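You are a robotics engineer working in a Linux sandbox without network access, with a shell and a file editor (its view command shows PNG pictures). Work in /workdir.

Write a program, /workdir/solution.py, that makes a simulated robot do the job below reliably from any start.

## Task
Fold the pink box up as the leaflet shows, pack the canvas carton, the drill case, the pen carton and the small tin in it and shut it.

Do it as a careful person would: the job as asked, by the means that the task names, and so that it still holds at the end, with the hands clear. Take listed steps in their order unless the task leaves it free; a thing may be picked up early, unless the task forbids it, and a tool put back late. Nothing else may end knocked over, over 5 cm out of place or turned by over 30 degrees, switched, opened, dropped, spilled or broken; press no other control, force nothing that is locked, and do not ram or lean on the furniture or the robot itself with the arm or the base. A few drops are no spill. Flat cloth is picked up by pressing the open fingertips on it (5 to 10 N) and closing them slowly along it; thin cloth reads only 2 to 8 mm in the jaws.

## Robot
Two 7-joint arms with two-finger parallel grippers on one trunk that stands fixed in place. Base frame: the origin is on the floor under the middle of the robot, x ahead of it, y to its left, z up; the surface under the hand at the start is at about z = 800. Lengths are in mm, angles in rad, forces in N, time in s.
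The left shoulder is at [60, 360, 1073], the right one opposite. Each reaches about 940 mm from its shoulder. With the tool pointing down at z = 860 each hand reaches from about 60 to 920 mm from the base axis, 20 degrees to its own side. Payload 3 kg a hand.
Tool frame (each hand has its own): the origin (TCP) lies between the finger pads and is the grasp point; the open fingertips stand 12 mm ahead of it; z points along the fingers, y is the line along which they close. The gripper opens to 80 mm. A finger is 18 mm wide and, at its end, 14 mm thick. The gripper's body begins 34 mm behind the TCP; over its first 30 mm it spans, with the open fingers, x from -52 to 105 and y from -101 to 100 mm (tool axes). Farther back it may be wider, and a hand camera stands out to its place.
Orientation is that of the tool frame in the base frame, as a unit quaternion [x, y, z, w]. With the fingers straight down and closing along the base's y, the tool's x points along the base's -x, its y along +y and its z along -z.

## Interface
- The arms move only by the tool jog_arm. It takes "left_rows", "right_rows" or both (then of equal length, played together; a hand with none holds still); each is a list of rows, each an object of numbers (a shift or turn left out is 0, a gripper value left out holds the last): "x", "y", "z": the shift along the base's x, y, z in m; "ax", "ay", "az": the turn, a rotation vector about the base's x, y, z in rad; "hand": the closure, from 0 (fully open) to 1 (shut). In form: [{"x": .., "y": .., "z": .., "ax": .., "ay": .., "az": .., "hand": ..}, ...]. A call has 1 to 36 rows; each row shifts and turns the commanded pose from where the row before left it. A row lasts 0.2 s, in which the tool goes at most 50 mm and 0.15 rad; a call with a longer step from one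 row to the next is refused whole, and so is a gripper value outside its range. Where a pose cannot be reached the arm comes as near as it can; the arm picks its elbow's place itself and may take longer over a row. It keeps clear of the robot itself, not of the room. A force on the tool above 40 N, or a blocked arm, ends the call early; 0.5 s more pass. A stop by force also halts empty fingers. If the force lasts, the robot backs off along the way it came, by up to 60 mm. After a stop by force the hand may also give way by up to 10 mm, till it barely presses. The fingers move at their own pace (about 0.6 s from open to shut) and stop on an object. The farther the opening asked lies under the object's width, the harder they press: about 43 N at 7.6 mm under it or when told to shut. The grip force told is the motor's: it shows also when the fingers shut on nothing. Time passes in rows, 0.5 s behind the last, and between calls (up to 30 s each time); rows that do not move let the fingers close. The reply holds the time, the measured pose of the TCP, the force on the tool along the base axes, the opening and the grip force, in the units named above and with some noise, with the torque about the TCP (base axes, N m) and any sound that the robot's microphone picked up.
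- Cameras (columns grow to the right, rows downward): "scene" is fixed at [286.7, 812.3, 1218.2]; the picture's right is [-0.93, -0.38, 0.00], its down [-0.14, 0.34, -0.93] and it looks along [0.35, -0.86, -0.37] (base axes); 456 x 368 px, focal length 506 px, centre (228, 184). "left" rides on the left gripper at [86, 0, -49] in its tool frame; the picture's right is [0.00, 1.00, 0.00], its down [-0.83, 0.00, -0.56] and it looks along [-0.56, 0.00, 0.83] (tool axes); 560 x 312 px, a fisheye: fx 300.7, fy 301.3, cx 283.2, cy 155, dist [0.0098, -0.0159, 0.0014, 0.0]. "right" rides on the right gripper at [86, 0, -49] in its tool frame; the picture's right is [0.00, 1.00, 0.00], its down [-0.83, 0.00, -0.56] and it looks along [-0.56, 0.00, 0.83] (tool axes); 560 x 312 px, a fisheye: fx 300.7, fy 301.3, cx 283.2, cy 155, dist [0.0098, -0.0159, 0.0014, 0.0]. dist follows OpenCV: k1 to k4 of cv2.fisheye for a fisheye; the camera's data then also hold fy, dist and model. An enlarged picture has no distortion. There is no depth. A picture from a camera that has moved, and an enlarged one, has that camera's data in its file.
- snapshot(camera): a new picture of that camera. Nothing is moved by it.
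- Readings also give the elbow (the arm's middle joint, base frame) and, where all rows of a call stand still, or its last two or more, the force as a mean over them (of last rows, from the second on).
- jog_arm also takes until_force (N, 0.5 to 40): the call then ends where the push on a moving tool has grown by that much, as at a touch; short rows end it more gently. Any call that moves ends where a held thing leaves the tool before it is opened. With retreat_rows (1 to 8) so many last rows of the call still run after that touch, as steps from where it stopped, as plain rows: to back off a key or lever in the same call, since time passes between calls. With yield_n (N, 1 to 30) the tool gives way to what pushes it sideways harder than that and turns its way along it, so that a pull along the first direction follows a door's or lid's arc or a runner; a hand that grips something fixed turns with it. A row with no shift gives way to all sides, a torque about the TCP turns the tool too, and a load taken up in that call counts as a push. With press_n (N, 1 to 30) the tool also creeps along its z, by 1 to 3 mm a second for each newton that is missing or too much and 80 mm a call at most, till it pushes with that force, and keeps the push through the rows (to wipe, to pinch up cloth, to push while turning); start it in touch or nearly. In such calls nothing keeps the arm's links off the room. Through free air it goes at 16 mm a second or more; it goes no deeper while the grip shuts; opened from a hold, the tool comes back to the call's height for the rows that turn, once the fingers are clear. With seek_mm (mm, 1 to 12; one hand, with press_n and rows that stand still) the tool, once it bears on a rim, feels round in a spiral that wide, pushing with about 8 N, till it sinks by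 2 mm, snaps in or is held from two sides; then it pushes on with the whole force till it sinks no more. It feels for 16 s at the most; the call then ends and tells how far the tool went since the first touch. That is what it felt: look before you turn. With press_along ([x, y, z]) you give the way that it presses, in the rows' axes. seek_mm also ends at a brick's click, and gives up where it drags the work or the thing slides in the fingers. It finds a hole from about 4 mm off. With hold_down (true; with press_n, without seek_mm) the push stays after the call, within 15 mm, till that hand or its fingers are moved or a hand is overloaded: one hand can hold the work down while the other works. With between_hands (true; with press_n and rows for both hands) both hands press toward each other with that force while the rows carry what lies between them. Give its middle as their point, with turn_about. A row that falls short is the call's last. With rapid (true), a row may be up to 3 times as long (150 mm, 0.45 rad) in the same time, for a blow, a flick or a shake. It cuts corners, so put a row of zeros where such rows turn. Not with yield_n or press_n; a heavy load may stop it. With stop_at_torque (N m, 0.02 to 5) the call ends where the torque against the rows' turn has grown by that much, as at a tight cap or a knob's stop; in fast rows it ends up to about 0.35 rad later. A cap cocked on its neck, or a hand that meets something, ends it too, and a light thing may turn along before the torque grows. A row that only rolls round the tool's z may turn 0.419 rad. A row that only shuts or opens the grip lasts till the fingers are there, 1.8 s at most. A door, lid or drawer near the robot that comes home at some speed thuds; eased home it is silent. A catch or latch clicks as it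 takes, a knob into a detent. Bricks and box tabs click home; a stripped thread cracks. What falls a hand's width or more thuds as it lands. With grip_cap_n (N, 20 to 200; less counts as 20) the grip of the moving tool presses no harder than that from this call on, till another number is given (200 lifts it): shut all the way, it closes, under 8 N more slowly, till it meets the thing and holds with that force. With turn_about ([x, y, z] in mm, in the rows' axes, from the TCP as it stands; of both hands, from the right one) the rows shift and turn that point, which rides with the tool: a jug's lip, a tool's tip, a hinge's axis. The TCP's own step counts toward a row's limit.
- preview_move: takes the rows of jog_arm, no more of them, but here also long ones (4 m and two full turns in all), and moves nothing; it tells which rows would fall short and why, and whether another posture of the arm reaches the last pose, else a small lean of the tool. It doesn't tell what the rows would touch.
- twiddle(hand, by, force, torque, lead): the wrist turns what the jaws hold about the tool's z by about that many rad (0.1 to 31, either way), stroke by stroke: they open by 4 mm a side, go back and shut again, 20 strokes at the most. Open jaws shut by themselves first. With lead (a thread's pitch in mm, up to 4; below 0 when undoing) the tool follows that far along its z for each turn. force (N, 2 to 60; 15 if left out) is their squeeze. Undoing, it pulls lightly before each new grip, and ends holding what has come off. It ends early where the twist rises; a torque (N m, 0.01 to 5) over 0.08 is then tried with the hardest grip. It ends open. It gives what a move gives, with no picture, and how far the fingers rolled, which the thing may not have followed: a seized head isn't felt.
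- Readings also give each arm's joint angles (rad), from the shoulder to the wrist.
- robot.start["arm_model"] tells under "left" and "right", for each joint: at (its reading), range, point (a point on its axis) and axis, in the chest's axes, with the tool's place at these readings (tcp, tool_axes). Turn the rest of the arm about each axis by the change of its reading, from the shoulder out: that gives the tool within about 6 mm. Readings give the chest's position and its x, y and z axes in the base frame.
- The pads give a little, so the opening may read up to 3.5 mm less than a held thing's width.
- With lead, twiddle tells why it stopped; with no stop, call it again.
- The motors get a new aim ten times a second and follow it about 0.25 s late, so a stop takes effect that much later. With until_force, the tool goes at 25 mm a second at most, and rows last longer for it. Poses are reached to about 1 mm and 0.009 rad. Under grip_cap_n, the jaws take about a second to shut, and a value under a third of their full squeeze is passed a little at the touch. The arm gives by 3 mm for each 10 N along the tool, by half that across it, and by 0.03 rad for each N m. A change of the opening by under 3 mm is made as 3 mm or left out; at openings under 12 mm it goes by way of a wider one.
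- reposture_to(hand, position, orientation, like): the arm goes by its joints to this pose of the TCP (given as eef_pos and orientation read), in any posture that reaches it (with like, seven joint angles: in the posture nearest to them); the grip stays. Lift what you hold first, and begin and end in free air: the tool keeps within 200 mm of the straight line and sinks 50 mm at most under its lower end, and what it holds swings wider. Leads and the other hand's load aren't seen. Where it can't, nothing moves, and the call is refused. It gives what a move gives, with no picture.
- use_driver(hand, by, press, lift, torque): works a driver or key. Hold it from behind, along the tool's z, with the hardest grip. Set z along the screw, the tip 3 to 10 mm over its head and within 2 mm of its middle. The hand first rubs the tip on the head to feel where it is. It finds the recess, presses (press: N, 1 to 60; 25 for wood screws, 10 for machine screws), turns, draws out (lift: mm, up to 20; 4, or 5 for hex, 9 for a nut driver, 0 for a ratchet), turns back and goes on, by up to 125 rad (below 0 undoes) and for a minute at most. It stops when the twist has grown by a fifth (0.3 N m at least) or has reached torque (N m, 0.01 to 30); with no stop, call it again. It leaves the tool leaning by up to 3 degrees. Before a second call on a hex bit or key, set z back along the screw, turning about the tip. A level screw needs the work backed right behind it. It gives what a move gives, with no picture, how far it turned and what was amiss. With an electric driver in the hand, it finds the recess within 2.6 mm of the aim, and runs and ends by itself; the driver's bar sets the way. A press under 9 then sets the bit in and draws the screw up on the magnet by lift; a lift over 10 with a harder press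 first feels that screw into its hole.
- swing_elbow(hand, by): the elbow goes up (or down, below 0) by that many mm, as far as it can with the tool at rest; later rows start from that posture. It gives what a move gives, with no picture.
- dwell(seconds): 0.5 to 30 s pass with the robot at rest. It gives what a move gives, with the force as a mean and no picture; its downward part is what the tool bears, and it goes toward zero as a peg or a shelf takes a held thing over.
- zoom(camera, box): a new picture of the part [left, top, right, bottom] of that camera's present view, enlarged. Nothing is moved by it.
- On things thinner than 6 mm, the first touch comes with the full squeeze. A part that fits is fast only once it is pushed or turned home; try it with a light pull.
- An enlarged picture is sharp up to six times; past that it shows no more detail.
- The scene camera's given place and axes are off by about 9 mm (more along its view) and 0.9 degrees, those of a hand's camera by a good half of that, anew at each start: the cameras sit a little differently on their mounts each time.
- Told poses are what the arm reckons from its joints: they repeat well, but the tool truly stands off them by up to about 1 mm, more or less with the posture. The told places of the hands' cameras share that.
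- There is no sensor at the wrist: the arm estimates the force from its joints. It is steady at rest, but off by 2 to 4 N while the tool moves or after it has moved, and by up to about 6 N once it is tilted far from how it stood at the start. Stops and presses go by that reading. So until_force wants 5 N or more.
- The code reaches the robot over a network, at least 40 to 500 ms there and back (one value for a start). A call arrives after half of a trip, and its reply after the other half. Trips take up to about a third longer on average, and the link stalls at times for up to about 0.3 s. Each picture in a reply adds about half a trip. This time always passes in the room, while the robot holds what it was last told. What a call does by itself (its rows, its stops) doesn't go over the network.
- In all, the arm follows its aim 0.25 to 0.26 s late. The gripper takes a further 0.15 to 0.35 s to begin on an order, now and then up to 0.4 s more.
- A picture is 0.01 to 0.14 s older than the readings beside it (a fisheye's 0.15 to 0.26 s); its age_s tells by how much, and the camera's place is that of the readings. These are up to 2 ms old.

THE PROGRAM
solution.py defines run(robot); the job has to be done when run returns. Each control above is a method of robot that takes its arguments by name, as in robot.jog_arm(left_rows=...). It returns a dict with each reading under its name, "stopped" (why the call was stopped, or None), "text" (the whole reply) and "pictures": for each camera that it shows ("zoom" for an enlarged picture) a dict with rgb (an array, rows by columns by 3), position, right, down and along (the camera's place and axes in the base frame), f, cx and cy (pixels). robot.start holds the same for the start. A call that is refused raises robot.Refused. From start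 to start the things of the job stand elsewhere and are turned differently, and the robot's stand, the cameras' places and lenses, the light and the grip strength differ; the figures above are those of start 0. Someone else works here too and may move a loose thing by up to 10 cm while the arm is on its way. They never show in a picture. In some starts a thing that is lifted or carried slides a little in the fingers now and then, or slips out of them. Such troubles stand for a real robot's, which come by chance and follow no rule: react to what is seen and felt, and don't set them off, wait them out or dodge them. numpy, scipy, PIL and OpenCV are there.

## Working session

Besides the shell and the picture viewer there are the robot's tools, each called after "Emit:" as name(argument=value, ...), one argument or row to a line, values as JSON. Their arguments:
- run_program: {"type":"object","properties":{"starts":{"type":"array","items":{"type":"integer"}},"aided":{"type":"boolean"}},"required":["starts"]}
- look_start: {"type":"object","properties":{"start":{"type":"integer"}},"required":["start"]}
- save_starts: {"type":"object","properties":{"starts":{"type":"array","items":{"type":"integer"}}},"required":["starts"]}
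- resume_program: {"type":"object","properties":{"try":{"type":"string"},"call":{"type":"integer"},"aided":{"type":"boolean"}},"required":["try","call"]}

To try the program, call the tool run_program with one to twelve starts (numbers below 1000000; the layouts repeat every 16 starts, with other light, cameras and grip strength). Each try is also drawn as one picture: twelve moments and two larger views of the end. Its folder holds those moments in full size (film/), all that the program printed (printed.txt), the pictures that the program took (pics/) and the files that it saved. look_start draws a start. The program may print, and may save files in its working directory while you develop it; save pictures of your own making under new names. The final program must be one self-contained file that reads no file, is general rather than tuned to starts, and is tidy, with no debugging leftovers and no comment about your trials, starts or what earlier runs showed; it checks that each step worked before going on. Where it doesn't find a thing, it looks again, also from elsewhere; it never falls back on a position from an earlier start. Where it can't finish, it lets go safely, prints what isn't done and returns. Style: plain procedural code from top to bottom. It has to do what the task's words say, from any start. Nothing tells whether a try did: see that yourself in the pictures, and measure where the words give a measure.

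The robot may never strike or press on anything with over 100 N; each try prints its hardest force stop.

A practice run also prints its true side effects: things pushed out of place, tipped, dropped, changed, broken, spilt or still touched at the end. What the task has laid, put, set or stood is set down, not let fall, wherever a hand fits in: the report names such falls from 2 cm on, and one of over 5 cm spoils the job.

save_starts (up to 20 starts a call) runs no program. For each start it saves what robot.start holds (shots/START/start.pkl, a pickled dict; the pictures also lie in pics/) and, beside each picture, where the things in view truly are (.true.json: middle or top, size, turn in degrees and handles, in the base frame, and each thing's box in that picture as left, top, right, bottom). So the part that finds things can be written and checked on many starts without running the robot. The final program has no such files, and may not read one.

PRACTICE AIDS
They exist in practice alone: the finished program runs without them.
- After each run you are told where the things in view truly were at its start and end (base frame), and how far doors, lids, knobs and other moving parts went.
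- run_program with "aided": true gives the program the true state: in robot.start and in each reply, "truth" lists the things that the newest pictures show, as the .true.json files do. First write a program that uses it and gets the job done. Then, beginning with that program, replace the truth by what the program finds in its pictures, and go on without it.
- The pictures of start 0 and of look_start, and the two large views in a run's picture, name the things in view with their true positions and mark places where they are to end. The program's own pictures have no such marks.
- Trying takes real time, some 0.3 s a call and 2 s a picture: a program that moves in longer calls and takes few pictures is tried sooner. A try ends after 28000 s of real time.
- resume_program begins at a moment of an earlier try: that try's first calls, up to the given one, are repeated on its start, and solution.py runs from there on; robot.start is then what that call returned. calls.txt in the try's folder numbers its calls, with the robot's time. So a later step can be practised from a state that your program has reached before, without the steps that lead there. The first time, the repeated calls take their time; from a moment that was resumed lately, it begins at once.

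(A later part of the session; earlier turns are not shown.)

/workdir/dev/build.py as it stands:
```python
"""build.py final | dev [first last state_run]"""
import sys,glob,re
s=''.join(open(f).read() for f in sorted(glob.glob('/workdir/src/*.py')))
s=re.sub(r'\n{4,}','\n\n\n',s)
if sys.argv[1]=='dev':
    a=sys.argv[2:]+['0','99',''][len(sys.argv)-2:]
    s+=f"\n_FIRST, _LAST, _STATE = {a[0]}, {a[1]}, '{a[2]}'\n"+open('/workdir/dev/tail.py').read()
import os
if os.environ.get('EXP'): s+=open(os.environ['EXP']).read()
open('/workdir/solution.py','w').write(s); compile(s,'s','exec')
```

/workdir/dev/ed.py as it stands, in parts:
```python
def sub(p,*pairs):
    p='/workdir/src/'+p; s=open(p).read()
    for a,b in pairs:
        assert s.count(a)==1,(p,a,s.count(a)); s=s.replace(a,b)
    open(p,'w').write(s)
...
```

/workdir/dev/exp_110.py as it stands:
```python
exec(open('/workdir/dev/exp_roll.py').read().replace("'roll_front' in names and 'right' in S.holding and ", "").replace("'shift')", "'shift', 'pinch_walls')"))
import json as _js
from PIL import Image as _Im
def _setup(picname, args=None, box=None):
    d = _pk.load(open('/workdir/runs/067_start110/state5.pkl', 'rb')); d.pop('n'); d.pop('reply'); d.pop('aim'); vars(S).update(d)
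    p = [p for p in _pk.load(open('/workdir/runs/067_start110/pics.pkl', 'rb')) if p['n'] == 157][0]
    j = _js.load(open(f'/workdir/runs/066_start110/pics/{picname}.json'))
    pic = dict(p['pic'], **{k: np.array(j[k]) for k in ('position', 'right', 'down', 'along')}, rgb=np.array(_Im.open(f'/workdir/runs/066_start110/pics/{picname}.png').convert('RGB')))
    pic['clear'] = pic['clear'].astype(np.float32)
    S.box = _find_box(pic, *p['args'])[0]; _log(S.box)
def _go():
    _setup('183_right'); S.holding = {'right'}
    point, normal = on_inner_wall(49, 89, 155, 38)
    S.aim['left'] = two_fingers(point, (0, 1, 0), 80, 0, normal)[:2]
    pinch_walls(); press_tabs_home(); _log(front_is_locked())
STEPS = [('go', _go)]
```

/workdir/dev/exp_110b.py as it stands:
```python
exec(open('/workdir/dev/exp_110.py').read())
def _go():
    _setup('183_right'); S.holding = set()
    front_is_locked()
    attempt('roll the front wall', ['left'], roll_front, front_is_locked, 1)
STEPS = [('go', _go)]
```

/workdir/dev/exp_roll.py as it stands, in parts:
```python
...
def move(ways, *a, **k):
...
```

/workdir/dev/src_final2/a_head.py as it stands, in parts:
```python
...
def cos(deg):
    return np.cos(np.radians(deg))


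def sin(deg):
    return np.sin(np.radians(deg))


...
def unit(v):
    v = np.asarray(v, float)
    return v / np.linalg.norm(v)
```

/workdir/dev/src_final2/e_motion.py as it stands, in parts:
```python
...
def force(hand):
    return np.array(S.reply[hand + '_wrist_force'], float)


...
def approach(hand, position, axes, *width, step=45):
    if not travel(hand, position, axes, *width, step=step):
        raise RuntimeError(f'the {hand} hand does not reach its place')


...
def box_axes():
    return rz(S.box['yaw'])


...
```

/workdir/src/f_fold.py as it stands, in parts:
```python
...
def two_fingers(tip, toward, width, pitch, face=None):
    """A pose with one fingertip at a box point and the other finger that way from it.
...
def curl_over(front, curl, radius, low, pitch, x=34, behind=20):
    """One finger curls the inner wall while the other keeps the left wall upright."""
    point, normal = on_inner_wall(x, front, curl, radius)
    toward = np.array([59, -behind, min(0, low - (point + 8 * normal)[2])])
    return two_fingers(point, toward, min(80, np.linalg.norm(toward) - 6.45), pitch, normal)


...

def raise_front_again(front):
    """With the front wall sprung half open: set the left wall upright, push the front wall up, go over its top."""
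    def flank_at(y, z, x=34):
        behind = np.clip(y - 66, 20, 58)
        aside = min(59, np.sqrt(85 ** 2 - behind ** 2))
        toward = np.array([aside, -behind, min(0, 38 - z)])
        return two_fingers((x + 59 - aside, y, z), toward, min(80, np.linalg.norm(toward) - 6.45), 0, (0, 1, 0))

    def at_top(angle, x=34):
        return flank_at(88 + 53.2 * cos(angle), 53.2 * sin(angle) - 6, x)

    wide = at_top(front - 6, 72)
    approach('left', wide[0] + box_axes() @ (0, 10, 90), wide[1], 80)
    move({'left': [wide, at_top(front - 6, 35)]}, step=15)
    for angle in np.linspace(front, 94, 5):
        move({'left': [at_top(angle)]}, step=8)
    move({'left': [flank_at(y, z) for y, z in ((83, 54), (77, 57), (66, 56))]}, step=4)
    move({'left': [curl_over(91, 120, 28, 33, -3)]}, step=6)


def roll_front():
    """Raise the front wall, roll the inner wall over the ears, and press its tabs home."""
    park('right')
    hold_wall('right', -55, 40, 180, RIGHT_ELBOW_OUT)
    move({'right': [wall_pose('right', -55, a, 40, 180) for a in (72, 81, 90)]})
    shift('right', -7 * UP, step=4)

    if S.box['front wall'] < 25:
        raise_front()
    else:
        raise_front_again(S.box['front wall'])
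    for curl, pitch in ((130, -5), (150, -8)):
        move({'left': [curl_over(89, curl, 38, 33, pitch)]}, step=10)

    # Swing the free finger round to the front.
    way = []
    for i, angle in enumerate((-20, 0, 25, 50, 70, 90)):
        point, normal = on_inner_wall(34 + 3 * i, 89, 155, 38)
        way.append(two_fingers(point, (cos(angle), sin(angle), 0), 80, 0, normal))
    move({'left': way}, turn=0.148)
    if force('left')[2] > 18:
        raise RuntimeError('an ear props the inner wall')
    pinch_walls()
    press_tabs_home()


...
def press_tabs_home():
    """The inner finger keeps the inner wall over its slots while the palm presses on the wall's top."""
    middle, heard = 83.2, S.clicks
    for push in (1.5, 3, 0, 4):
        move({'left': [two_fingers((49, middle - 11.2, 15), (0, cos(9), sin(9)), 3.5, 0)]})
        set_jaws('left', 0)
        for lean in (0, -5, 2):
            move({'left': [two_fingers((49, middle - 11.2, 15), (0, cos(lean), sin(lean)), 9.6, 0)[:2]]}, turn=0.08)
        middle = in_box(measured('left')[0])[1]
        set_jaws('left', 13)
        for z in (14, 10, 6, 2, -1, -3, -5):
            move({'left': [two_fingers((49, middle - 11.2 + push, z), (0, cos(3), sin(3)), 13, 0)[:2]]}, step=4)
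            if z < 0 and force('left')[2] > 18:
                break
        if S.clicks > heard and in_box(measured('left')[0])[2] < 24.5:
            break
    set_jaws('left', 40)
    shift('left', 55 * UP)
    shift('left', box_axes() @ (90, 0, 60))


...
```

```bash
cd /workdir && grep -n "wrist_force" dev/tail.py | head -3; cat dev/ed.py; python - <<'E'
import sys; sys.path.insert(0,'dev')
from ed import *
s=open('src/f_fold.py').read()
a=s.index('def raise_front_again'); b=s.index('def roll_front')
new='''def raise_front_again(front):
    """With the front wall sprung half open: set the left wall upright, push the front wall up, feel over its top."""
    def corner_at(y, z, x=34):
        behind = np.clip(y - 66, 20, 58)
        aside = min(59, np.sqrt(85 ** 2 - behind ** 2))
        toward = np.array([aside, -behind, min(0, 38 - z)])
        tip = x + 59 - aside, y, z - 6.45 * unit(toward)[2]
        return two_fingers(tip, toward, min(80, np.linalg.norm(toward) - 6.45), 0, (0, 1, 0))

    def at_top(angle, x=34):
        return corner_at(86.5 + 56 * cos(angle), 1.5 + 56 * sin(angle), x)

    wide = at_top(front - 6, 72)
    approach('left', wide[0] + box_axes() @ (0, 10, 90), wide[1], 80)
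    move({'left': [wide, at_top(front - 6, 35)]}, step=15)
    for angle in np.linspace(front, 92, 5):
        move({'left': [at_top(angle)]}, step=8)
    y, z = 84, 58
    while y > 68 and z < 72:
        move({'left': [corner_at(y, z)]})
        y, z = (y, z + 2) if force('left') @ box_axes()[:, 1] > 10 else (y - 3, z)
    move({'left': [curl_over(91, 120, 28, 33, -3)]}, step=6)


'''
open('src/f_fold.py','w').write(s[:a]+new+s[b:])
E
EXP=dev/exp_110b.py python dev/build.py dev 5 5
cat > dev/rl.sh <<'E'
d=$(ls -d /workdir/runs/[0-9]*_start* | tail -1)
sed -E 's/ J \[[^]]*\]//g; s/<_go//; s/<roll_front//' $d/log.txt | cut -c1-130 | grep -v 'park\|take_post\|look_at\|# .*press_tabs\|hold_wall\|let_go\|release_wall\|^{'
E
```

```text
26:                    p = np.array(r[h + '_eef_pos']); s += f" {h[0]} {in_box(p) if hasattr(S, 'box') else p} F {np.array(r[h + '_wrist_force'])} w {r[h + '_gripper_width']} J [{' '.join('%.2f' % q for q in r[h + '_joint angles'])}]"
def sub(p,*pairs):
    p='/workdir/src/'+p; s=open(p).read()
    for a,b in pairs:
        assert s.count(a)==1,(p,a,s.count(a)); s=s.replace(a,b)
    open(p,'w').write(s)
def between(p,a,b,new):
    p='/workdir/src/'+p; s=open(p).read(); i=s.index(a); j=s.index(b,i) if b else len(s)
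    open(p,'w').write(s[:i]+new+s[j:])
```

Emit:
resume_program(
  try="066_start110",
  call=228,
  aided=true,
)

```text
start 110: the program ran to its end; ended at 441 s after 137 calls; force stops 0; side effects: none; picture: runs/075_start110/film.png
truly, at the start (base frame, mm): pink box middle [692.0, -353.0, 801.0], turned 160.0 degrees; canvas carton middle [629.0, 250.0, 810.0], turned 89.0 degrees; pink box inside top [692.0, -355.0, 803.0], turned 160.0 degrees; drill case middle [542.0, 27.0, 810.0], turned -104.0 degrees; pen carton middle [657.0, -50.0, 809.0], turned -88.0 degrees; small tin middle [545.0, 156.0, 809.0], turned -130.0 degrees; pink box right side middle [581.0, -314.0, 801.0], turned to 0.0 degrees (shut 90.0, open 0.0); pink box right back ear middle [543.0, -420.0, 801.0], turned to 0.0 degrees (shut 90.0, open 0.0); pink box right front ear middle [619.0, -208.0, 801.0], turned to -0.0 degrees (shut 90.0, open 0.0); leaflet middle [794.0, 136.0, 933.0], turned -91.0 degrees; pink box right lid wing middle [515.0, -529.0, 801.0], turned to 0.0 degrees (shut 90.0, open 0.0); pink box back wall middle [654.0, -460.0, 801.0], turned to -0.0 degrees (shut 90.0, open 0.0); pink box front wall middle [730.0, -247.0, 801.0], turned to -0.0 degrees (shut 90.0, open 0.0); pink box lid middle [618.0, -562.0, 801.0], turned to 0.0 degrees (shut 90.0, open 0.0); pink box wall top middle [740.0, -219.0, 801.0], turned to -0.0 degrees (shut 90.0, open 0.0); pink box inner wall middle [750.0, -191.0, 801.0], turned to -0.0 degrees (shut 90.0, open 0.0)
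truly, at the end (base frame, mm): pink box middle [520.0, -271.0, 802.0], turned -120.0 degrees; canvas carton middle [629.0, 250.0, 810.0], turned 89.0 degrees; pink box inside top [521.0, -272.0, 803.0], turned -120.0 degrees; drill case middle [542.0, 27.0, 810.0], turned -104.0 degrees; pen carton middle [657.0, -50.0, 809.0], turned -88.0 degrees; small tin middle [545.0, 156.0, 809.0], turned -130.0 degrees; pink box wall top middle [447.0, -230.0, 855.0], turned to 89.3 degrees (shut 90.0, open 0.0); pink box right side middle [475.0, -351.0, 828.0], turned to 90.0 degrees (shut 90.0, open 0.0); pink box right back ear middle [562.0, -367.0, 828.0], turned to 88.5 degrees (shut 90.0, open 0.0); pink box inner wall middle [451.0, -232.0, 828.0], turned to 90.0 degrees (shut 90.0, open 0.0); pink box front wall middle [444.0, -228.0, 828.0], turned to 89.5 degrees (shut 90.0, open 0.0); pink box left back ear middle [626.0, -259.0, 828.0], turned to 84.9 degrees (shut 90.0, open 0.0); pink box left side middle [565.0, -191.0, 828.0], turned to 89.2 degrees (shut 90.0, open 0.0); pink box back wall middle [619.0, -327.0, 802.0], turned to -0.0 degrees (shut 90.0, open 0.0); pink box lid middle [713.0, -380.0, 801.0], turned to 0.0 degrees (shut 90.0, open 0.0); pink box right lid wing middle [662.0, -476.0, 802.0], turned to 1.3 degrees (shut 90.0, open 0.0)
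truly, parts that move: pink box right side turns from 90 (shut) to 0 (open) degrees: 0 at the start, 0 to 91.1 on the way, 90 at the end; pink box right back ear turns from 90 (shut) to 0 (open) degrees: 0 at the start, 0 to 88.5 on the way, 88.5 at the end; pink box right front ear turns from 90 (shut) to 0 (open) degrees: -0 at the start, -0 to 90.7 on the way, 89.5 at the end; pink box right lid wing turns from 90 (shut) to 0 (open) degrees: 0 at the start, 0 to 1.3 on the way, 1.3 at the end; pink box back wall turns from 90 (shut) to 0 (open) degrees: -0 at the start, -0 to -0 on the way, -0 at the end; pink box front wall turns from 90 (shut) to 0 (open) degrees: -0 at the start, -0 to 90.5 on the way, 89.5 at the end; pink box lid turns from 90 (shut) to 0 (open) degrees: 0 at the start, 0 to 0 on the way, 0 at the end; pink box wall top turns from 90 (shut) to 0 (open) degrees: -0 at the start, -0 to 89.3 on the way, 89.3 at the end
The box is folded, packed and shut.
```

```bash
cd /workdir && sh dev/rl.sh
```

```text
@ 3 r box 520.0,-272.5,60.5 cov 0.99 err 2.0,-0.5,-0.5 FW=47(48) wt=55(45) iw=35(44) lw=66(64) rw=65(65)
# 6 travel<approach  r [-124.6  -54.   129.2] F [1.5 0.7 3.3] w 50.0
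# 10 roll_front  r [-91.4 -55.7  41.7] F [ 0.1 -0.8  0.8] w 3.1
T box [0.8 1.7 2.5] yaw -0 tilt 0 FW=48 wt=45 iw=44 rw=89 rfe=89 rw 3.1
# 14 roll_front  r [-90.5 -55.6  40.1] F [-2.4 -1.7 19.7] w 3.1
T box [0.8 1.7 2.5] yaw -0 tilt 0 FW=48 wt=45 iw=44 rw=90 rfe=89 rw 3.1
# 18 travel<approach  l [103.3 118.8 139.1] F [-0.8  3.  -0.4] w 79.6
# 19 raise_front_again  l [ 69.5 109.2  49. ] F [1.4 9.  2.2] w 76.8
T box [-0.5  2.   1.5] yaw 1 tilt 0 FW=48 wt=46 iw=44 lw=92 rw=90 lfe=88 rfe=89 rw 3.1
# 23 raise_front_again  l [ 68.5 105.2  51. ] F [0.  8.6 0. ] w 76.8
T box [-0.5  2.   2.5] yaw 1 tilt 0 FW=48 wt=46 iw=44 lw=92 rw=91 lfe=88 rfe=89 rw 3.1
# 27 raise_front_again  l [68.3 99.4 55. ] F [ 0.3  6.5 -0.3] w 72.4
T box [-1.9  2.4  2.5] yaw 1 tilt 0 FW=61 wt=46 iw=44 lw=92 rw=91 lfe=89 rfe=89 rw 3.1
# 31 raise_front_again  l [69.4 93.9 57.4] F [-2.7  7.6  0.6] w 66.6
T box [-1.4  1.5  2.5] yaw 1 tilt 0 FW=72 wt=46 iw=44 lw=92 rw=91 lfe=89 rfe=89 rw 3.1
# 35 raise_front_again  l [69.6 89.2 59. ] F [ 0.5  6.  -0.7] w 62.2
T box [-1.4  1.5  2.5] yaw 1 tilt 0 FW=82 wt=46 iw=44 lw=92 rw=91 lfe=89 rfe=89 rw 3.1
# 39 raise_front_again  l [70.2 84.7 59. ] F [-1.8  8.1  1.2] w 59.5
T box [-0.9  0.7  2.5] yaw 1 tilt 0 FW=90 wt=48 iw=44 lw=92 rw=91 lfe=90 rfe=91 rw 3.1
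# 43 raise_front_again  l [70.  84.4 59.2] F [-1.6  6.8  1.6] w 60.2
T box [-0.4 -0.2  2.5] yaw -0 tilt 0 FW=90 wt=48 iw=44 lw=92 rw=91 lfe=90 rfe=91 rw 3.1
# 47 raise_front_again  l [70.9 81.3 59.9] F [-4.7 12.3  1.2] w 60.9
T box [ 0.6 -1.9  2.5] yaw -0 tilt 0 FW=90 wt=52 iw=44 lw=92 rw=91 lfe=90 rfe=91 rw 3.1
# 51 raise_front_again  l [71.7 79.6 60.8] F [-1.8  7.9  1.1] w 60.2
T box [ 0.6 -1.9  2.5] yaw -0 tilt 0 FW=90 wt=52 iw=44 lw=92 rw=91 lfe=90 rfe=90 rw 3.1
# 55 raise_front_again  l [71.9 77.2 61. ] F [-3.  10.6  3.6] w 59.8
T box [ 0.1 -1.1  1.5] yaw -0 tilt 0 FW=90 wt=57 iw=44 lw=92 rw=91 lfe=90 rfe=90 rw 3.1
# 59 raise_front_again  l [71.6 73.5 61.5] F [-1.4  8.   3.5] w 59.8
T box [ 0.1 -1.1  1.5] yaw -0 tilt 0 FW=86 wt=57 iw=44 lw=92 rw=91 lfe=90 rfe=89 rw 3.1
# 63 raise_front_again  l [71.7 70.6 61.2] F [-1.   7.8  4.7] w 59.8
T box [-0.8 -1.6  1.5] yaw -0 tilt 0 FW=85 wt=58 iw=44 lw=92 rw=91 lfe=90 rfe=89 rw 3.1
# 67 raise_front_again  l [71.5 67.4 61.2] F [-1.1  9.8  4.5] w 60.2
T box [-0.8 -1.6  1.5] yaw -0 tilt 0 FW=85 wt=58 iw=44 lw=92 rw=91 lfe=90 rfe=89 rw 3.1
# 71 raise_front_again  l [70.7 44.8 52.3] F [0.  7.2 6.6] w 59.8
T box [-0.3 -2.4  1.5] yaw -0 tilt 0 FW=79 wt=64 iw=58 lw=92 rw=91 lfe=89 rfe=89 rw 3.1
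# 75 roll_front  l [68.9 39.3 50.6] F [-0.4  8.8  9. ] w 57.8
T box [-0.3 -2.4  1.5] yaw -0 tilt 0 FW=82 wt=54 iw=75 lw=92 rw=91 lfe=89 rfe=89 rw 3.1
# 79 roll_front  l [66.6 42.8 48.1] F [3.7 5.1 6. ] w 56.8
T box [-0.4 -0.2  1.5] yaw 1 tilt 0 FW=86 wt=59 iw=84 lw=92 rw=91 lfe=90 rfe=89 rw 3.1
# 83 roll_front  l [ 48.8 107.4  42.4] F [2.  3.2 2.4] w 79.9
T box [-0.5  2.   1.5] yaw 1 tilt 0 FW=88 wt=76 iw=75 lw=89 rw=90 lfe=89 rfe=90 rw 3.1
# 87 pinch_walls  l [ 48.7 101.3  42.5] F [0.8 2.1 1. ] w 69.4
T box [-0.5  2.   1.5] yaw 1 tilt 0 FW=88 wt=76 iw=75 lw=89 rw=90 rw 3.1
# 91 pinch_walls  l [48.9 94.  41.9] F [ 2.1  1.  -0.7] w 58.8
T box [-0.5  2.   1.5] yaw 1 tilt 0 FW=87 wt=75 iw=74 lw=89 rw=90 rw 3.1
# 95 pinch_walls  l [48.9 85.8 40.8] F [ 0.2 -1.4  0.4] w 46.9
T box [-0.5  2.   1.5] yaw 1 tilt 0 FW=87 wt=75 iw=73 lw=89 rw=90 rw 3.1
# 99 pinch_walls  l [49.4 76.7 37.5] F [ 0.3  1.6 -0.4] w 38.4
T box [-0.5  2.   1.5] yaw 1 tilt 0 FW=87 wt=74 iw=72 lw=89 rw=90 rfe=90 rw 3.1
# 103 pinch_walls  l [49.  73.  33.6] F [-2.5  3.1  1.7] w 38.8
T box [0.8 1.7 2.5] yaw 1 tilt 0 FW=88 wt=76 iw=72 lw=88 rw=90 rfe=90 rw 3.1
# 107 pinch_walls  l [49.6 73.6 29.1] F [-6.3 10.2  5.7] w 24.1
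T box [ 0.6 -1.9  1.5] yaw -1 tilt 0 FW=90 wt=81 iw=83 lw=89 rw=90 rw 3.1
! 117 press_tabs_home  l [48.7 86.2 26.7] F [ 2.4 -0.5 -0.1] w 13.9 heard: click, click
T box [1.3 0.8 2.5] yaw 1 tilt 0 FW=90 wt=89 iw=90 lw=89 rw=90 lfe=90 rw 3.1
T box [1.3 0.8 2.5] yaw 1 tilt 0 FW=90 wt=89 iw=90 lw=89 rw=90 lfe=90 rw 3.1
@ 137 r box 521.9,-271.3,60.6 cov 0.94 err 1.9,-0.3,0.6 FW=88(90) iw=90(90) lw=91(89) rw=90(90)
P The box is folded, packed and shut.
== end call 137
```

Emit:
resume_program(
  try="066_start110",
  call=253,
  aided=true,
)

```text
start 110: the program ran to its end; ended at 493 s after 133 calls; force stops 0; side effects: none; picture: runs/076_start110/film.png
truly, at the start (base frame, mm): pink box middle [692.0, -353.0, 801.0], turned 160.0 degrees; canvas carton middle [629.0, 250.0, 810.0], turned 89.0 degrees; pink box inside top [692.0, -355.0, 803.0], turned 160.0 degrees; drill case middle [542.0, 27.0, 810.0], turned -104.0 degrees; pen carton middle [657.0, -50.0, 809.0], turned -88.0 degrees; small tin middle [545.0, 156.0, 809.0], turned -130.0 degrees; pink box right side middle [581.0, -314.0, 801.0], turned to 0.0 degrees (shut 90.0, open 0.0); pink box right back ear middle [543.0, -420.0, 801.0], turned to 0.0 degrees (shut 90.0, open 0.0); pink box right front ear middle [619.0, -208.0, 801.0], turned to -0.0 degrees (shut 90.0, open 0.0); leaflet middle [794.0, 136.0, 933.0], turned -91.0 degrees; pink box right lid wing middle [515.0, -529.0, 801.0], turned to 0.0 degrees (shut 90.0, open 0.0); pink box back wall middle [654.0, -460.0, 801.0], turned to -0.0 degrees (shut 90.0, open 0.0); pink box front wall middle [730.0, -247.0, 801.0], turned to -0.0 degrees (shut 90.0, open 0.0); pink box lid middle [618.0, -562.0,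 801.0], turned to 0.0 degrees (shut 90.0, open 0.0); pink box wall top middle [740.0, -219.0, 801.0], turned to -0.0 degrees (shut 90.0, open 0.0); pink box inner wall middle [750.0, -191.0, 801.0], turned to -0.0 degrees (shut 90.0, open 0.0)
truly, at the end (base frame, mm): pink box middle [523.0, -269.0, 802.0], turned -120.0 degrees; canvas carton middle [629.0, 250.0, 810.0], turned 89.0 degrees; pink box inside top [525.0, -270.0, 803.0], turned -120.0 degrees; drill case middle [542.0, 27.0, 810.0], turned -104.0 degrees; pen carton middle [657.0, -50.0, 809.0], turned -88.0 degrees; small tin middle [545.0, 156.0, 809.0], turned -130.0 degrees; pink box wall top middle [451.0, -227.0, 855.0], turned to 85.1 degrees (shut 90.0, open 0.0); pink box right side middle [477.0, -349.0, 828.0], turned to 89.8 degrees (shut 90.0, open 0.0); pink box right back ear middle [565.0, -365.0, 828.0], turned to 88.5 degrees (shut 90.0, open 0.0); pink box inner wall middle [454.0, -229.0, 829.0], turned to 94.1 degrees (shut 90.0, open 0.0); pink box front wall middle [448.0, -226.0, 828.0], turned to 89.5 degrees (shut 90.0, open 0.0); pink box left back ear middle [629.0, -258.0, 829.0], turned to 84.9 degrees (shut 90.0, open 0.0); pink box left side middle [569.0, -190.0, 828.0], turned to 89.0 degrees (shut 90.0, open 0.0); pink box back wall middle [621.0, -326.0, 802.0], turned to -0.0 degrees (shut 90.0, open 0.0); pink box lid middle [715.0, -380.0, 801.0], turned to 0.0 degrees (shut 90.0, open 0.0); pink box right lid wing middle [664.0, -475.0, 802.0], turned to 1.3 degrees (shut 90.0, open 0.0)
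truly, parts that move: pink box right side turns from 90 (shut) to 0 (open) degrees: 0 at the start, 0 to 92.1 on the way, 89.8 at the end; pink box right back ear turns from 90 (shut) to 0 (open) degrees: 0 at the start, 0 to 88.5 on the way, 88.5 at the end; pink box right front ear turns from 90 (shut) to 0 (open) degrees: -0 at the start, -0 to 113.4 on the way, 89.6 at the end; pink box right lid wing turns from 90 (shut) to 0 (open) degrees: 0 at the start, 0 to 1.3 on the way, 1.3 at the end; pink box back wall turns from 90 (shut) to 0 (open) degrees: -0 at the start, -0.1 to 0.1 on the way, -0 at the end; pink box front wall turns from 90 (shut) to 0 (open) degrees: -0 at the start, -0 to 90.5 on the way, 89.5 at the end; pink box lid turns from 90 (shut) to 0 (open) degrees: 0 at the start, 0 to 0.1 on the way, 0 at the end; pink box wall top turns from 90 (shut) to 0 (open) degrees: -0 at the start, -0 to 85.1 on the way, 85.1 at the end
The box is folded, packed and shut.
```

```bash
cd /workdir && sh dev/rl.sh | grep -v '^# .*pinch\|^#.*raise'
```

```text
@ 3 r box 523.6,-270.9,60.0 cov 0.98 err 2.6,-0.9,0.0 FW=50(50) iw=48(49) lw=69(67) rw=65(65)
# 6 travel<approach  r [-126.4  -55.3  128.9] F [ 0.  -0.7  3.3] w 50.0
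# 10 roll_front  r [-92.3 -55.3  41. ] F [ 1.  -0.5  0.9] w 3.1
T box [-0.   1.8  2.5] yaw -0 tilt 0 FW=50 wt=52 iw=49 rw=90 rfe=89 rw 3.1
# 14 roll_front  r [-91.4 -55.   40.7] F [-5.3  0.2 21.1] w 3.1
T box [-0.   1.8  1.5] yaw -0 tilt 0 FW=50 wt=52 iw=49 rw=90 rfe=89 rw 3.1
# 18 travel<approach  l [104.3 116.6 141.7] F [-0.7  3.3 -0.1] w 79.6
T box [-0.   1.8  1.5] yaw -0 tilt 0 FW=50 wt=52 iw=49 lw=92 rw=90 lfe=89 rfe=89 rw 3.1
T box [-0.5  2.7  1.5] yaw -0 tilt 0 FW=50 wt=52 iw=49 lw=92 rw=90 lfe=89 rfe=89 rw 3.1
T box [-1.4  2.2  2.5] yaw 1 tilt 0 FW=63 wt=52 iw=49 lw=92 rw=91 lfe=89 rfe=89 rw 3.1
T box [-1.4  2.2  2.5] yaw 1 tilt 0 FW=73 wt=52 iw=49 lw=92 rw=91 lfe=89 rfe=89 rw 3.1
T box [-0.9  1.3  2.5] yaw -0 tilt 0 FW=81 wt=52 iw=49 lw=92 rw=91 lfe=89 rfe=89 rw 3.1
T box [-0.9  1.3  1.5] yaw -0 tilt 0 FW=90 wt=52 iw=49 lw=90 rw=90 lfe=90 rfe=90 rw 3.1
T box [-0.9  1.3  1.5] yaw -0 tilt 0 FW=90 wt=52 iw=49 lw=91 rw=90 lfe=90 rfe=90 rw 3.1
T box [-0.4  0.4  1.5] yaw -0 tilt 0 FW=90 wt=57 iw=49 lw=92 rw=90 lfe=90 rfe=90 rw 3.1
T box [-0.4  0.4  1.5] yaw -0 tilt 0 FW=90 wt=59 iw=49 lw=92 rw=90 lfe=90 rfe=90 rw 3.1
T box [-0.4  0.4  1.5] yaw -0 tilt 0 FW=90 wt=59 iw=49 lw=92 rw=90 lfe=90 rfe=90 rw 3.1
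T box [-0.4  0.4  1.5] yaw -0 tilt 0 FW=90 wt=59 iw=49 lw=92 rw=90 lfe=90 rfe=90 rw 3.1
T box [-0.4  0.4  1.5] yaw -0 tilt 0 FW=90 wt=59 iw=49 lw=92 rw=90 lfe=90 rfe=90 rw 3.1
T box [ 0.1 -0.4  1.5] yaw -1 tilt 0 FW=75 wt=61 iw=58 lw=92 rw=90 lfe=89 rfe=90 rw 3.1
# 71 roll_front  l [69.5 39.4 52.3] F [-0.3  7.   9.5] w 57.5
T box [ 0.1 -0.4  1.5] yaw -1 tilt 0 FW=80 wt=53 iw=73 lw=92 rw=92 lfe=89 rfe=94 rw 3.1
# 75 roll_front  l [66.9 41.  54. ] F [ 3.3  3.4 13.1] w 56.8
T box [-0.4  0.4  1.5] yaw -0 tilt 0 FW=81 wt=49 iw=80 lw=92 rw=92 lfe=89 rfe=94 rw 3.1
# 79 roll_front  l [ 49.1 107.3  44.1] F [1.7 3.  3.1] w 79.9
T box [-0.5  2.7  1.5] yaw 1 tilt 0 FW=87 wt=70 iw=78 lw=89 rw=90 lfe=89 rfe=90 rw 3.1
T box [-0.5  2.7  1.5] yaw 1 tilt 0 FW=87 wt=71 iw=76 lw=89 rw=90 rfe=90 rw 3.1
T box [-0.5  2.7  1.5] yaw 1 tilt 0 FW=87 wt=73 iw=76 lw=89 rw=90 rfe=90 rw 3.1
T box [-0.5  2.7  1.5] yaw 1 tilt 0 FW=87 wt=73 iw=74 lw=89 rw=90 rfe=89 rw 3.1
T box [-0.5  2.7  1.5] yaw 1 tilt 0 FW=87 wt=73 iw=71 lw=89 rw=90 lfe=89 rfe=89 rw 3.1
T box [-0.   1.8  1.5] yaw 1 tilt 0 FW=89 wt=74 iw=72 lw=88 rw=90 lfe=91 rfe=90 rw 3.1
T box [ 0.6 -1.3  1.5] yaw -1 tilt 0 FW=90 wt=80 iw=82 lw=88 rw=90 rw 3.1
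! 114 press_tabs_home  l [48.9 86.3 23.8] F [1.4 1.4 4. ] w 13.9 heard: click, click
T box [1.3 1.4 1.5] yaw -0 tilt 0 FW=90 wt=85 iw=94 lw=89 rw=90 lfe=90 rw 3.1
T box [1.3 1.4 1.5] yaw -0 tilt 0 FW=90 wt=85 iw=94 lw=89 rw=90 lfe=90 rw 3.1
@ 133 r box 525.7,-270.3,60.0 cov 0.92 err 2.7,-1.3,0.0 FW=88(90) wt=90(85) iw=90(94) lw=90(89) rw=90(90)
P The box is folded, packed and shut.
== end call 133
```

```bash
cd /workdir && for r in 075 076; do sed -E 's/ J \[[^]]*\]//g; s/<_go//; s/<roll_front//' runs/${r}_start110/log.txt | grep 'press_tabs' | cut -c1-120; echo; done; grep -l "" runs/06[236]_start*/printed.txt | head -0; ls runs/066_start113
```

```text
# 111 press_tabs_home  l [48.9 80.3 29.4] F [-5.4  8.9  6. ] w 11.6
# 112 press_tabs_home  l [48.9 80.2 29.4] F [-5.1  8.8  6.2] w 11.6
# 113 press_tabs_home  l [47.7 83.4 28.7] F [0.9 0.9 4.7] w 9.2
# 114 press_tabs_home  l [47.7 84.  28.4] F [ 1.7 -1.7  4.6] w 10.2
# 115 press_tabs_home  l [48.1 83.7 27.8] F [-2.8 -0.5  2.9] w 9.5
# 116 press_tabs_home  l [49.4 83.4 27. ] F [-1.4  0.6 -0.2] w 13.3
! 117 press_tabs_home  l [48.7 86.2 26.7] F [ 2.4 -0.5 -0.1] w 13.9 heard: click, click
# 118 press_tabs_home  l [48.8 86.  23.2] F [1.5 1.5 2.4] w 13.6
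# 119 press_tabs_home  l [48.8 85.5 23.1] F [1.2 2.9 9.5] w 13.6
# 120 press_tabs_home  l [49.1 84.9 22.8] F [ 0.9  5.2 15.7] w 13.3
# 121 press_tabs_home  l [48.8 84.4 22. ] F [ 0.1  8.  21. ] w 13.3
# 122 press_tabs_home  l [48.7 84.8 22.3] F [0.3 2.4 1. ] w 40.5
# 123 press_tabs_home  l [49.1 86.6 65.9] F [-0.1  2.5  0.1] w 40.5
# 127 press_tabs_home  l [139.2  86.9 126.2] F [-0.2  1.5  0.9] w 40.5

# 107 press_tabs_home  l [49.5 80.7 30.5] F [-4.4  7.3  3.4] w 12.2
# 108 press_tabs_home  l [49.7 80.7 30.4] F [-5.   8.6  4.1] w 11.2
# 109 press_tabs_home  l [48.1 83.8 30. ] F [1.8 1.9 2.8] w 9.2
# 110 press_tabs_home  l [48.  84.7 29.6] F [2.1 0.9 3.3] w 10.2
# 111 press_tabs_home  l [49.  83.7 29. ] F [-3.1  3.9  2.8] w 9.5
# 112 press_tabs_home  l [49.1 83.7 28.4] F [-0.5  2.4  0.6] w 13.3
# 113 press_tabs_home  l [49.2 86.1 28.1] F [2.1 1.9 1.7] w 13.9
! 114 press_tabs_home  l [48.9 86.3 23.8] F [1.4 1.4 4. ] w 13.9 heard: click, click
# 115 press_tabs_home  l [48.8 85.9 23.3] F [-0.3  2.7  9.9] w 13.6
# 116 press_tabs_home  l [48.7 85.2 23.1] F [-1.4  5.3 16.3] w 13.3
# 117 press_tabs_home  l [48.7 84.9 22.6] F [-2.4  6.3 19.8] w 13.3
# 118 press_tabs_home  l [48.4 84.4 22.8] F [-1.1  3.   2. ] w 40.5
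# 119 press_tabs_home  l [49.2 87.4 67.5] F [0.4 2.7 1.5] w 40.5
# 123 press_tabs_home  l [139.8  87.9 127.1] F [-0.5  2.1 -0.9] w 40.5

calls.txt
film
film.png
pics
printed.txt
solution.py
```

```bash
cd /workdir && python - <<'E'
import sys; sys.path.insert(0,'dev')
from ed import *
sub('f_fold.py',("for z in (14, 10, 6, 2, -1, -3, -5):","for z in (14, 10, 6, 2, -1, -3, -5, -7, -9):"),("if z < 0 and force('left')[2] > 18:","if z < 0 and force('left')[2] > 25:"))
E
EXP=dev/exp_110b.py python dev/build.py dev 5 5
```

```text
(no output)
```

Emit:
resume_program(
  try="066_start110",
  call=253,
  aided=true,
)

```text
start 110: the program ran to its end; ended at 495 s after 136 calls; force stops 0; side effects: none; picture: runs/077_start110/film.png
truly, at the start (base frame, mm): pink box middle [692.0, -353.0, 801.0], turned 160.0 degrees; canvas carton middle [629.0, 250.0, 810.0], turned 89.0 degrees; pink box inside top [692.0, -355.0, 803.0], turned 160.0 degrees; drill case middle [542.0, 27.0, 810.0], turned -104.0 degrees; pen carton middle [657.0, -50.0, 809.0], turned -88.0 degrees; small tin middle [545.0, 156.0, 809.0], turned -130.0 degrees; pink box right side middle [581.0, -314.0, 801.0], turned to 0.0 degrees (shut 90.0, open 0.0); pink box right back ear middle [543.0, -420.0, 801.0], turned to 0.0 degrees (shut 90.0, open 0.0); pink box right front ear middle [619.0, -208.0, 801.0], turned to -0.0 degrees (shut 90.0, open 0.0); leaflet middle [794.0, 136.0, 933.0], turned -91.0 degrees; pink box right lid wing middle [515.0, -529.0, 801.0], turned to 0.0 degrees (shut 90.0, open 0.0); pink box back wall middle [654.0, -460.0, 801.0], turned to -0.0 degrees (shut 90.0, open 0.0); pink box front wall middle [730.0, -247.0, 801.0], turned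 to -0.0 degrees (shut 90.0, open 0.0); pink box lid middle [618.0, -562.0, 801.0], turned to 0.0 degrees (shut 90.0, open 0.0); pink box wall top middle [740.0, -219.0, 801.0], turned to -0.0 degrees (shut 90.0, open 0.0); pink box inner wall middle [750.0, -191.0, 801.0], turned to -0.0 degrees (shut 90.0, open 0.0)
truly, at the end (base frame, mm): pink box middle [524.0, -269.0, 802.0], turned -120.0 degrees; canvas carton middle [629.0, 250.0, 810.0], turned 89.0 degrees; pink box inside top [525.0, -270.0, 803.0], turned -120.0 degrees; drill case middle [542.0, 27.0, 810.0], turned -104.0 degrees; pen carton middle [657.0, -50.0, 809.0], turned -88.0 degrees; small tin middle [545.0, 156.0, 809.0], turned -130.0 degrees; pink box wall top middle [452.0, -227.0, 854.0], turned to 91.1 degrees (shut 90.0, open 0.0); pink box right side middle [478.0, -349.0, 828.0], turned to 89.8 degrees (shut 90.0, open 0.0); pink box right back ear middle [565.0, -365.0, 828.0], turned to 88.5 degrees (shut 90.0, open 0.0); pink box inner wall middle [455.0, -229.0, 828.0], turned to 88.1 degrees (shut 90.0, open 0.0); pink box front wall middle [449.0, -226.0, 828.0], turned to 89.5 degrees (shut 90.0, open 0.0); pink box left back ear middle [630.0, -258.0, 828.0], turned to 84.9 degrees (shut 90.0, open 0.0); pink box left side middle [570.0, -190.0, 828.0], turned to 89.4 degrees (shut 90.0, open 0.0); pink box back wall middle [622.0, -326.0, 802.0], turned to -0.0 degrees (shut 90.0, open 0.0); pink box lid middle [715.0, -380.0, 801.0], turned to 0.0 degrees (shut 90.0, open 0.0); pink box right lid wing middle [664.0, -475.0, 802.0], turned to 1.3 degrees (shut 90.0, open 0.0)
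truly, parts that move: pink box right side turns from 90 (shut) to 0 (open) degrees: 0 at the start, 0 to 90.9 on the way, 89.8 at the end; pink box right back ear turns from 90 (shut) to 0 (open) degrees: 0 at the start, 0 to 88.5 on the way, 88.5 at the end; pink box right front ear turns from 90 (shut) to 0 (open) degrees: -0 at the start, -0 to 91.1 on the way, 89.5 at the end; pink box right lid wing turns from 90 (shut) to 0 (open) degrees: 0 at the start, 0 to 1.3 on the way, 1.3 at the end; pink box back wall turns from 90 (shut) to 0 (open) degrees: -0 at the start, -0.1 to -0 on the way, -0 at the end; pink box front wall turns from 90 (shut) to 0 (open) degrees: -0 at the start, -0 to 90.6 on the way, 89.5 at the end; pink box lid turns from 90 (shut) to 0 (open) degrees: 0 at the start, 0 to 0 on the way, 0 at the end; pink box wall top turns from 90 (shut) to 0 (open) degrees: -0 at the start, -0 to 91.1 on the way, 91.1 at the end
The box is folded, packed and shut.
```

```bash
cd /workdir && for r in 077; do sed -E 's/ J \[[^]]*\]//g; s/<_go//; s/<roll_front//' runs/${r}_start110/log.txt | grep 'press_tabs' | cut -c1-120; echo; done
```

```text
# 107 press_tabs_home  l [49.3 80.7 30.7] F [-3.4  6.8  3.6] w 11.6
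# 108 press_tabs_home  l [49.4 80.6 30.7] F [-4.   7.6  4.1] w 11.2
# 109 press_tabs_home  l [47.9 83.6 30.1] F [ 3.2 -1.2  2.9] w 9.2
# 110 press_tabs_home  l [47.9 84.5 29.7] F [2.8 0.1 4.1] w 10.2
# 111 press_tabs_home  l [48.4 84.  29.2] F [-1.2  1.1  2.4] w 9.5
# 112 press_tabs_home  l [49.5 83.8 28.6] F [ 0.2  2.  -0.6] w 13.3
# 113 press_tabs_home  l [49.  86.  28.5] F [3.4 0.8 1. ] w 13.9
! 114 press_tabs_home  l [49.4 86.3 24.5] F [3.7 1.2 2. ] w 13.9 heard: click, click
# 115 press_tabs_home  l [49.2 86.4 23.4] F [2.5 1.5 6. ] w 13.9
# 116 press_tabs_home  l [49.1 85.8 23.3] F [ 1.3  4.4 12.4] w 13.6
# 117 press_tabs_home  l [49.1 85.2 22.6] F [ 0.5  7.4 18.1] w 13.3
# 118 press_tabs_home  l [49.1 84.9 22.1] F [-1.2  8.4 21.3] w 13.3
# 119 press_tabs_home  l [49.  84.9 21.9] F [-1.9  9.7 24.7] w 13.3
# 120 press_tabs_home  l [48.9 84.8 21.8] F [-3.4 11.7 29.2] w 13.3
# 121 press_tabs_home  l [49.1 84.7 21.8] F [-1.5  9.4 28.3] w 40.5
# 122 press_tabs_home  l [48.7 87.4 61.3] F [ 0.1  0.5 -2.1] w 40.5
# 126 press_tabs_home  l [138.5  87.9 121.4] F [-0.2  1.6  0.2] w 40.5
```

```bash
cd /workdir && python dev/build.py final && awk 'length>120' solution.py; python -m pyflakes solution.py 2>/dev/null; grep -c "" solution.py; grep -n "truth\|_log\|open(" solution.py; rm -rf dev/src_final3; cp -r src dev/src_final3; cp solution.py dev/solution_final3.py; sed -n '/^def press_tabs_home/,/^def front_is_locked/p' solution.py
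```

```text
1637
def press_tabs_home():
    """The inner finger keeps the inner wall over its slots while the palm presses on the wall's top."""
    middle, heard = 83.2, S.clicks
    for push in (1.5, 3, 0, 4):
        move({'left': [two_fingers((49, middle - 11.2, 15), (0, cos(9), sin(9)), 3.5, 0)]})
        set_jaws('left', 0)
        for lean in (0, -5, 2):
            move({'left': [two_fingers((49, middle - 11.2, 15), (0, cos(lean), sin(lean)), 9.6, 0)[:2]]}, turn=0.08)
        middle = in_box(measured('left')[0])[1]
        set_jaws('left', 13)
        for z in (14, 10, 6, 2, -1, -3, -5, -7, -9):
            move({'left': [two_fingers((49, middle - 11.2 + push, z), (0, cos(3), sin(3)), 13, 0)[:2]]}, step=4)
            if z < 0 and force('left')[2] > 25:
                break
        if S.clicks > heard and in_box(measured('left')[0])[2] < 24.5:
            break
    set_jaws('left', 40)
    shift('left', 55 * UP)
    shift('left', box_axes() @ (90, 0, 60))


def front_is_locked():
```

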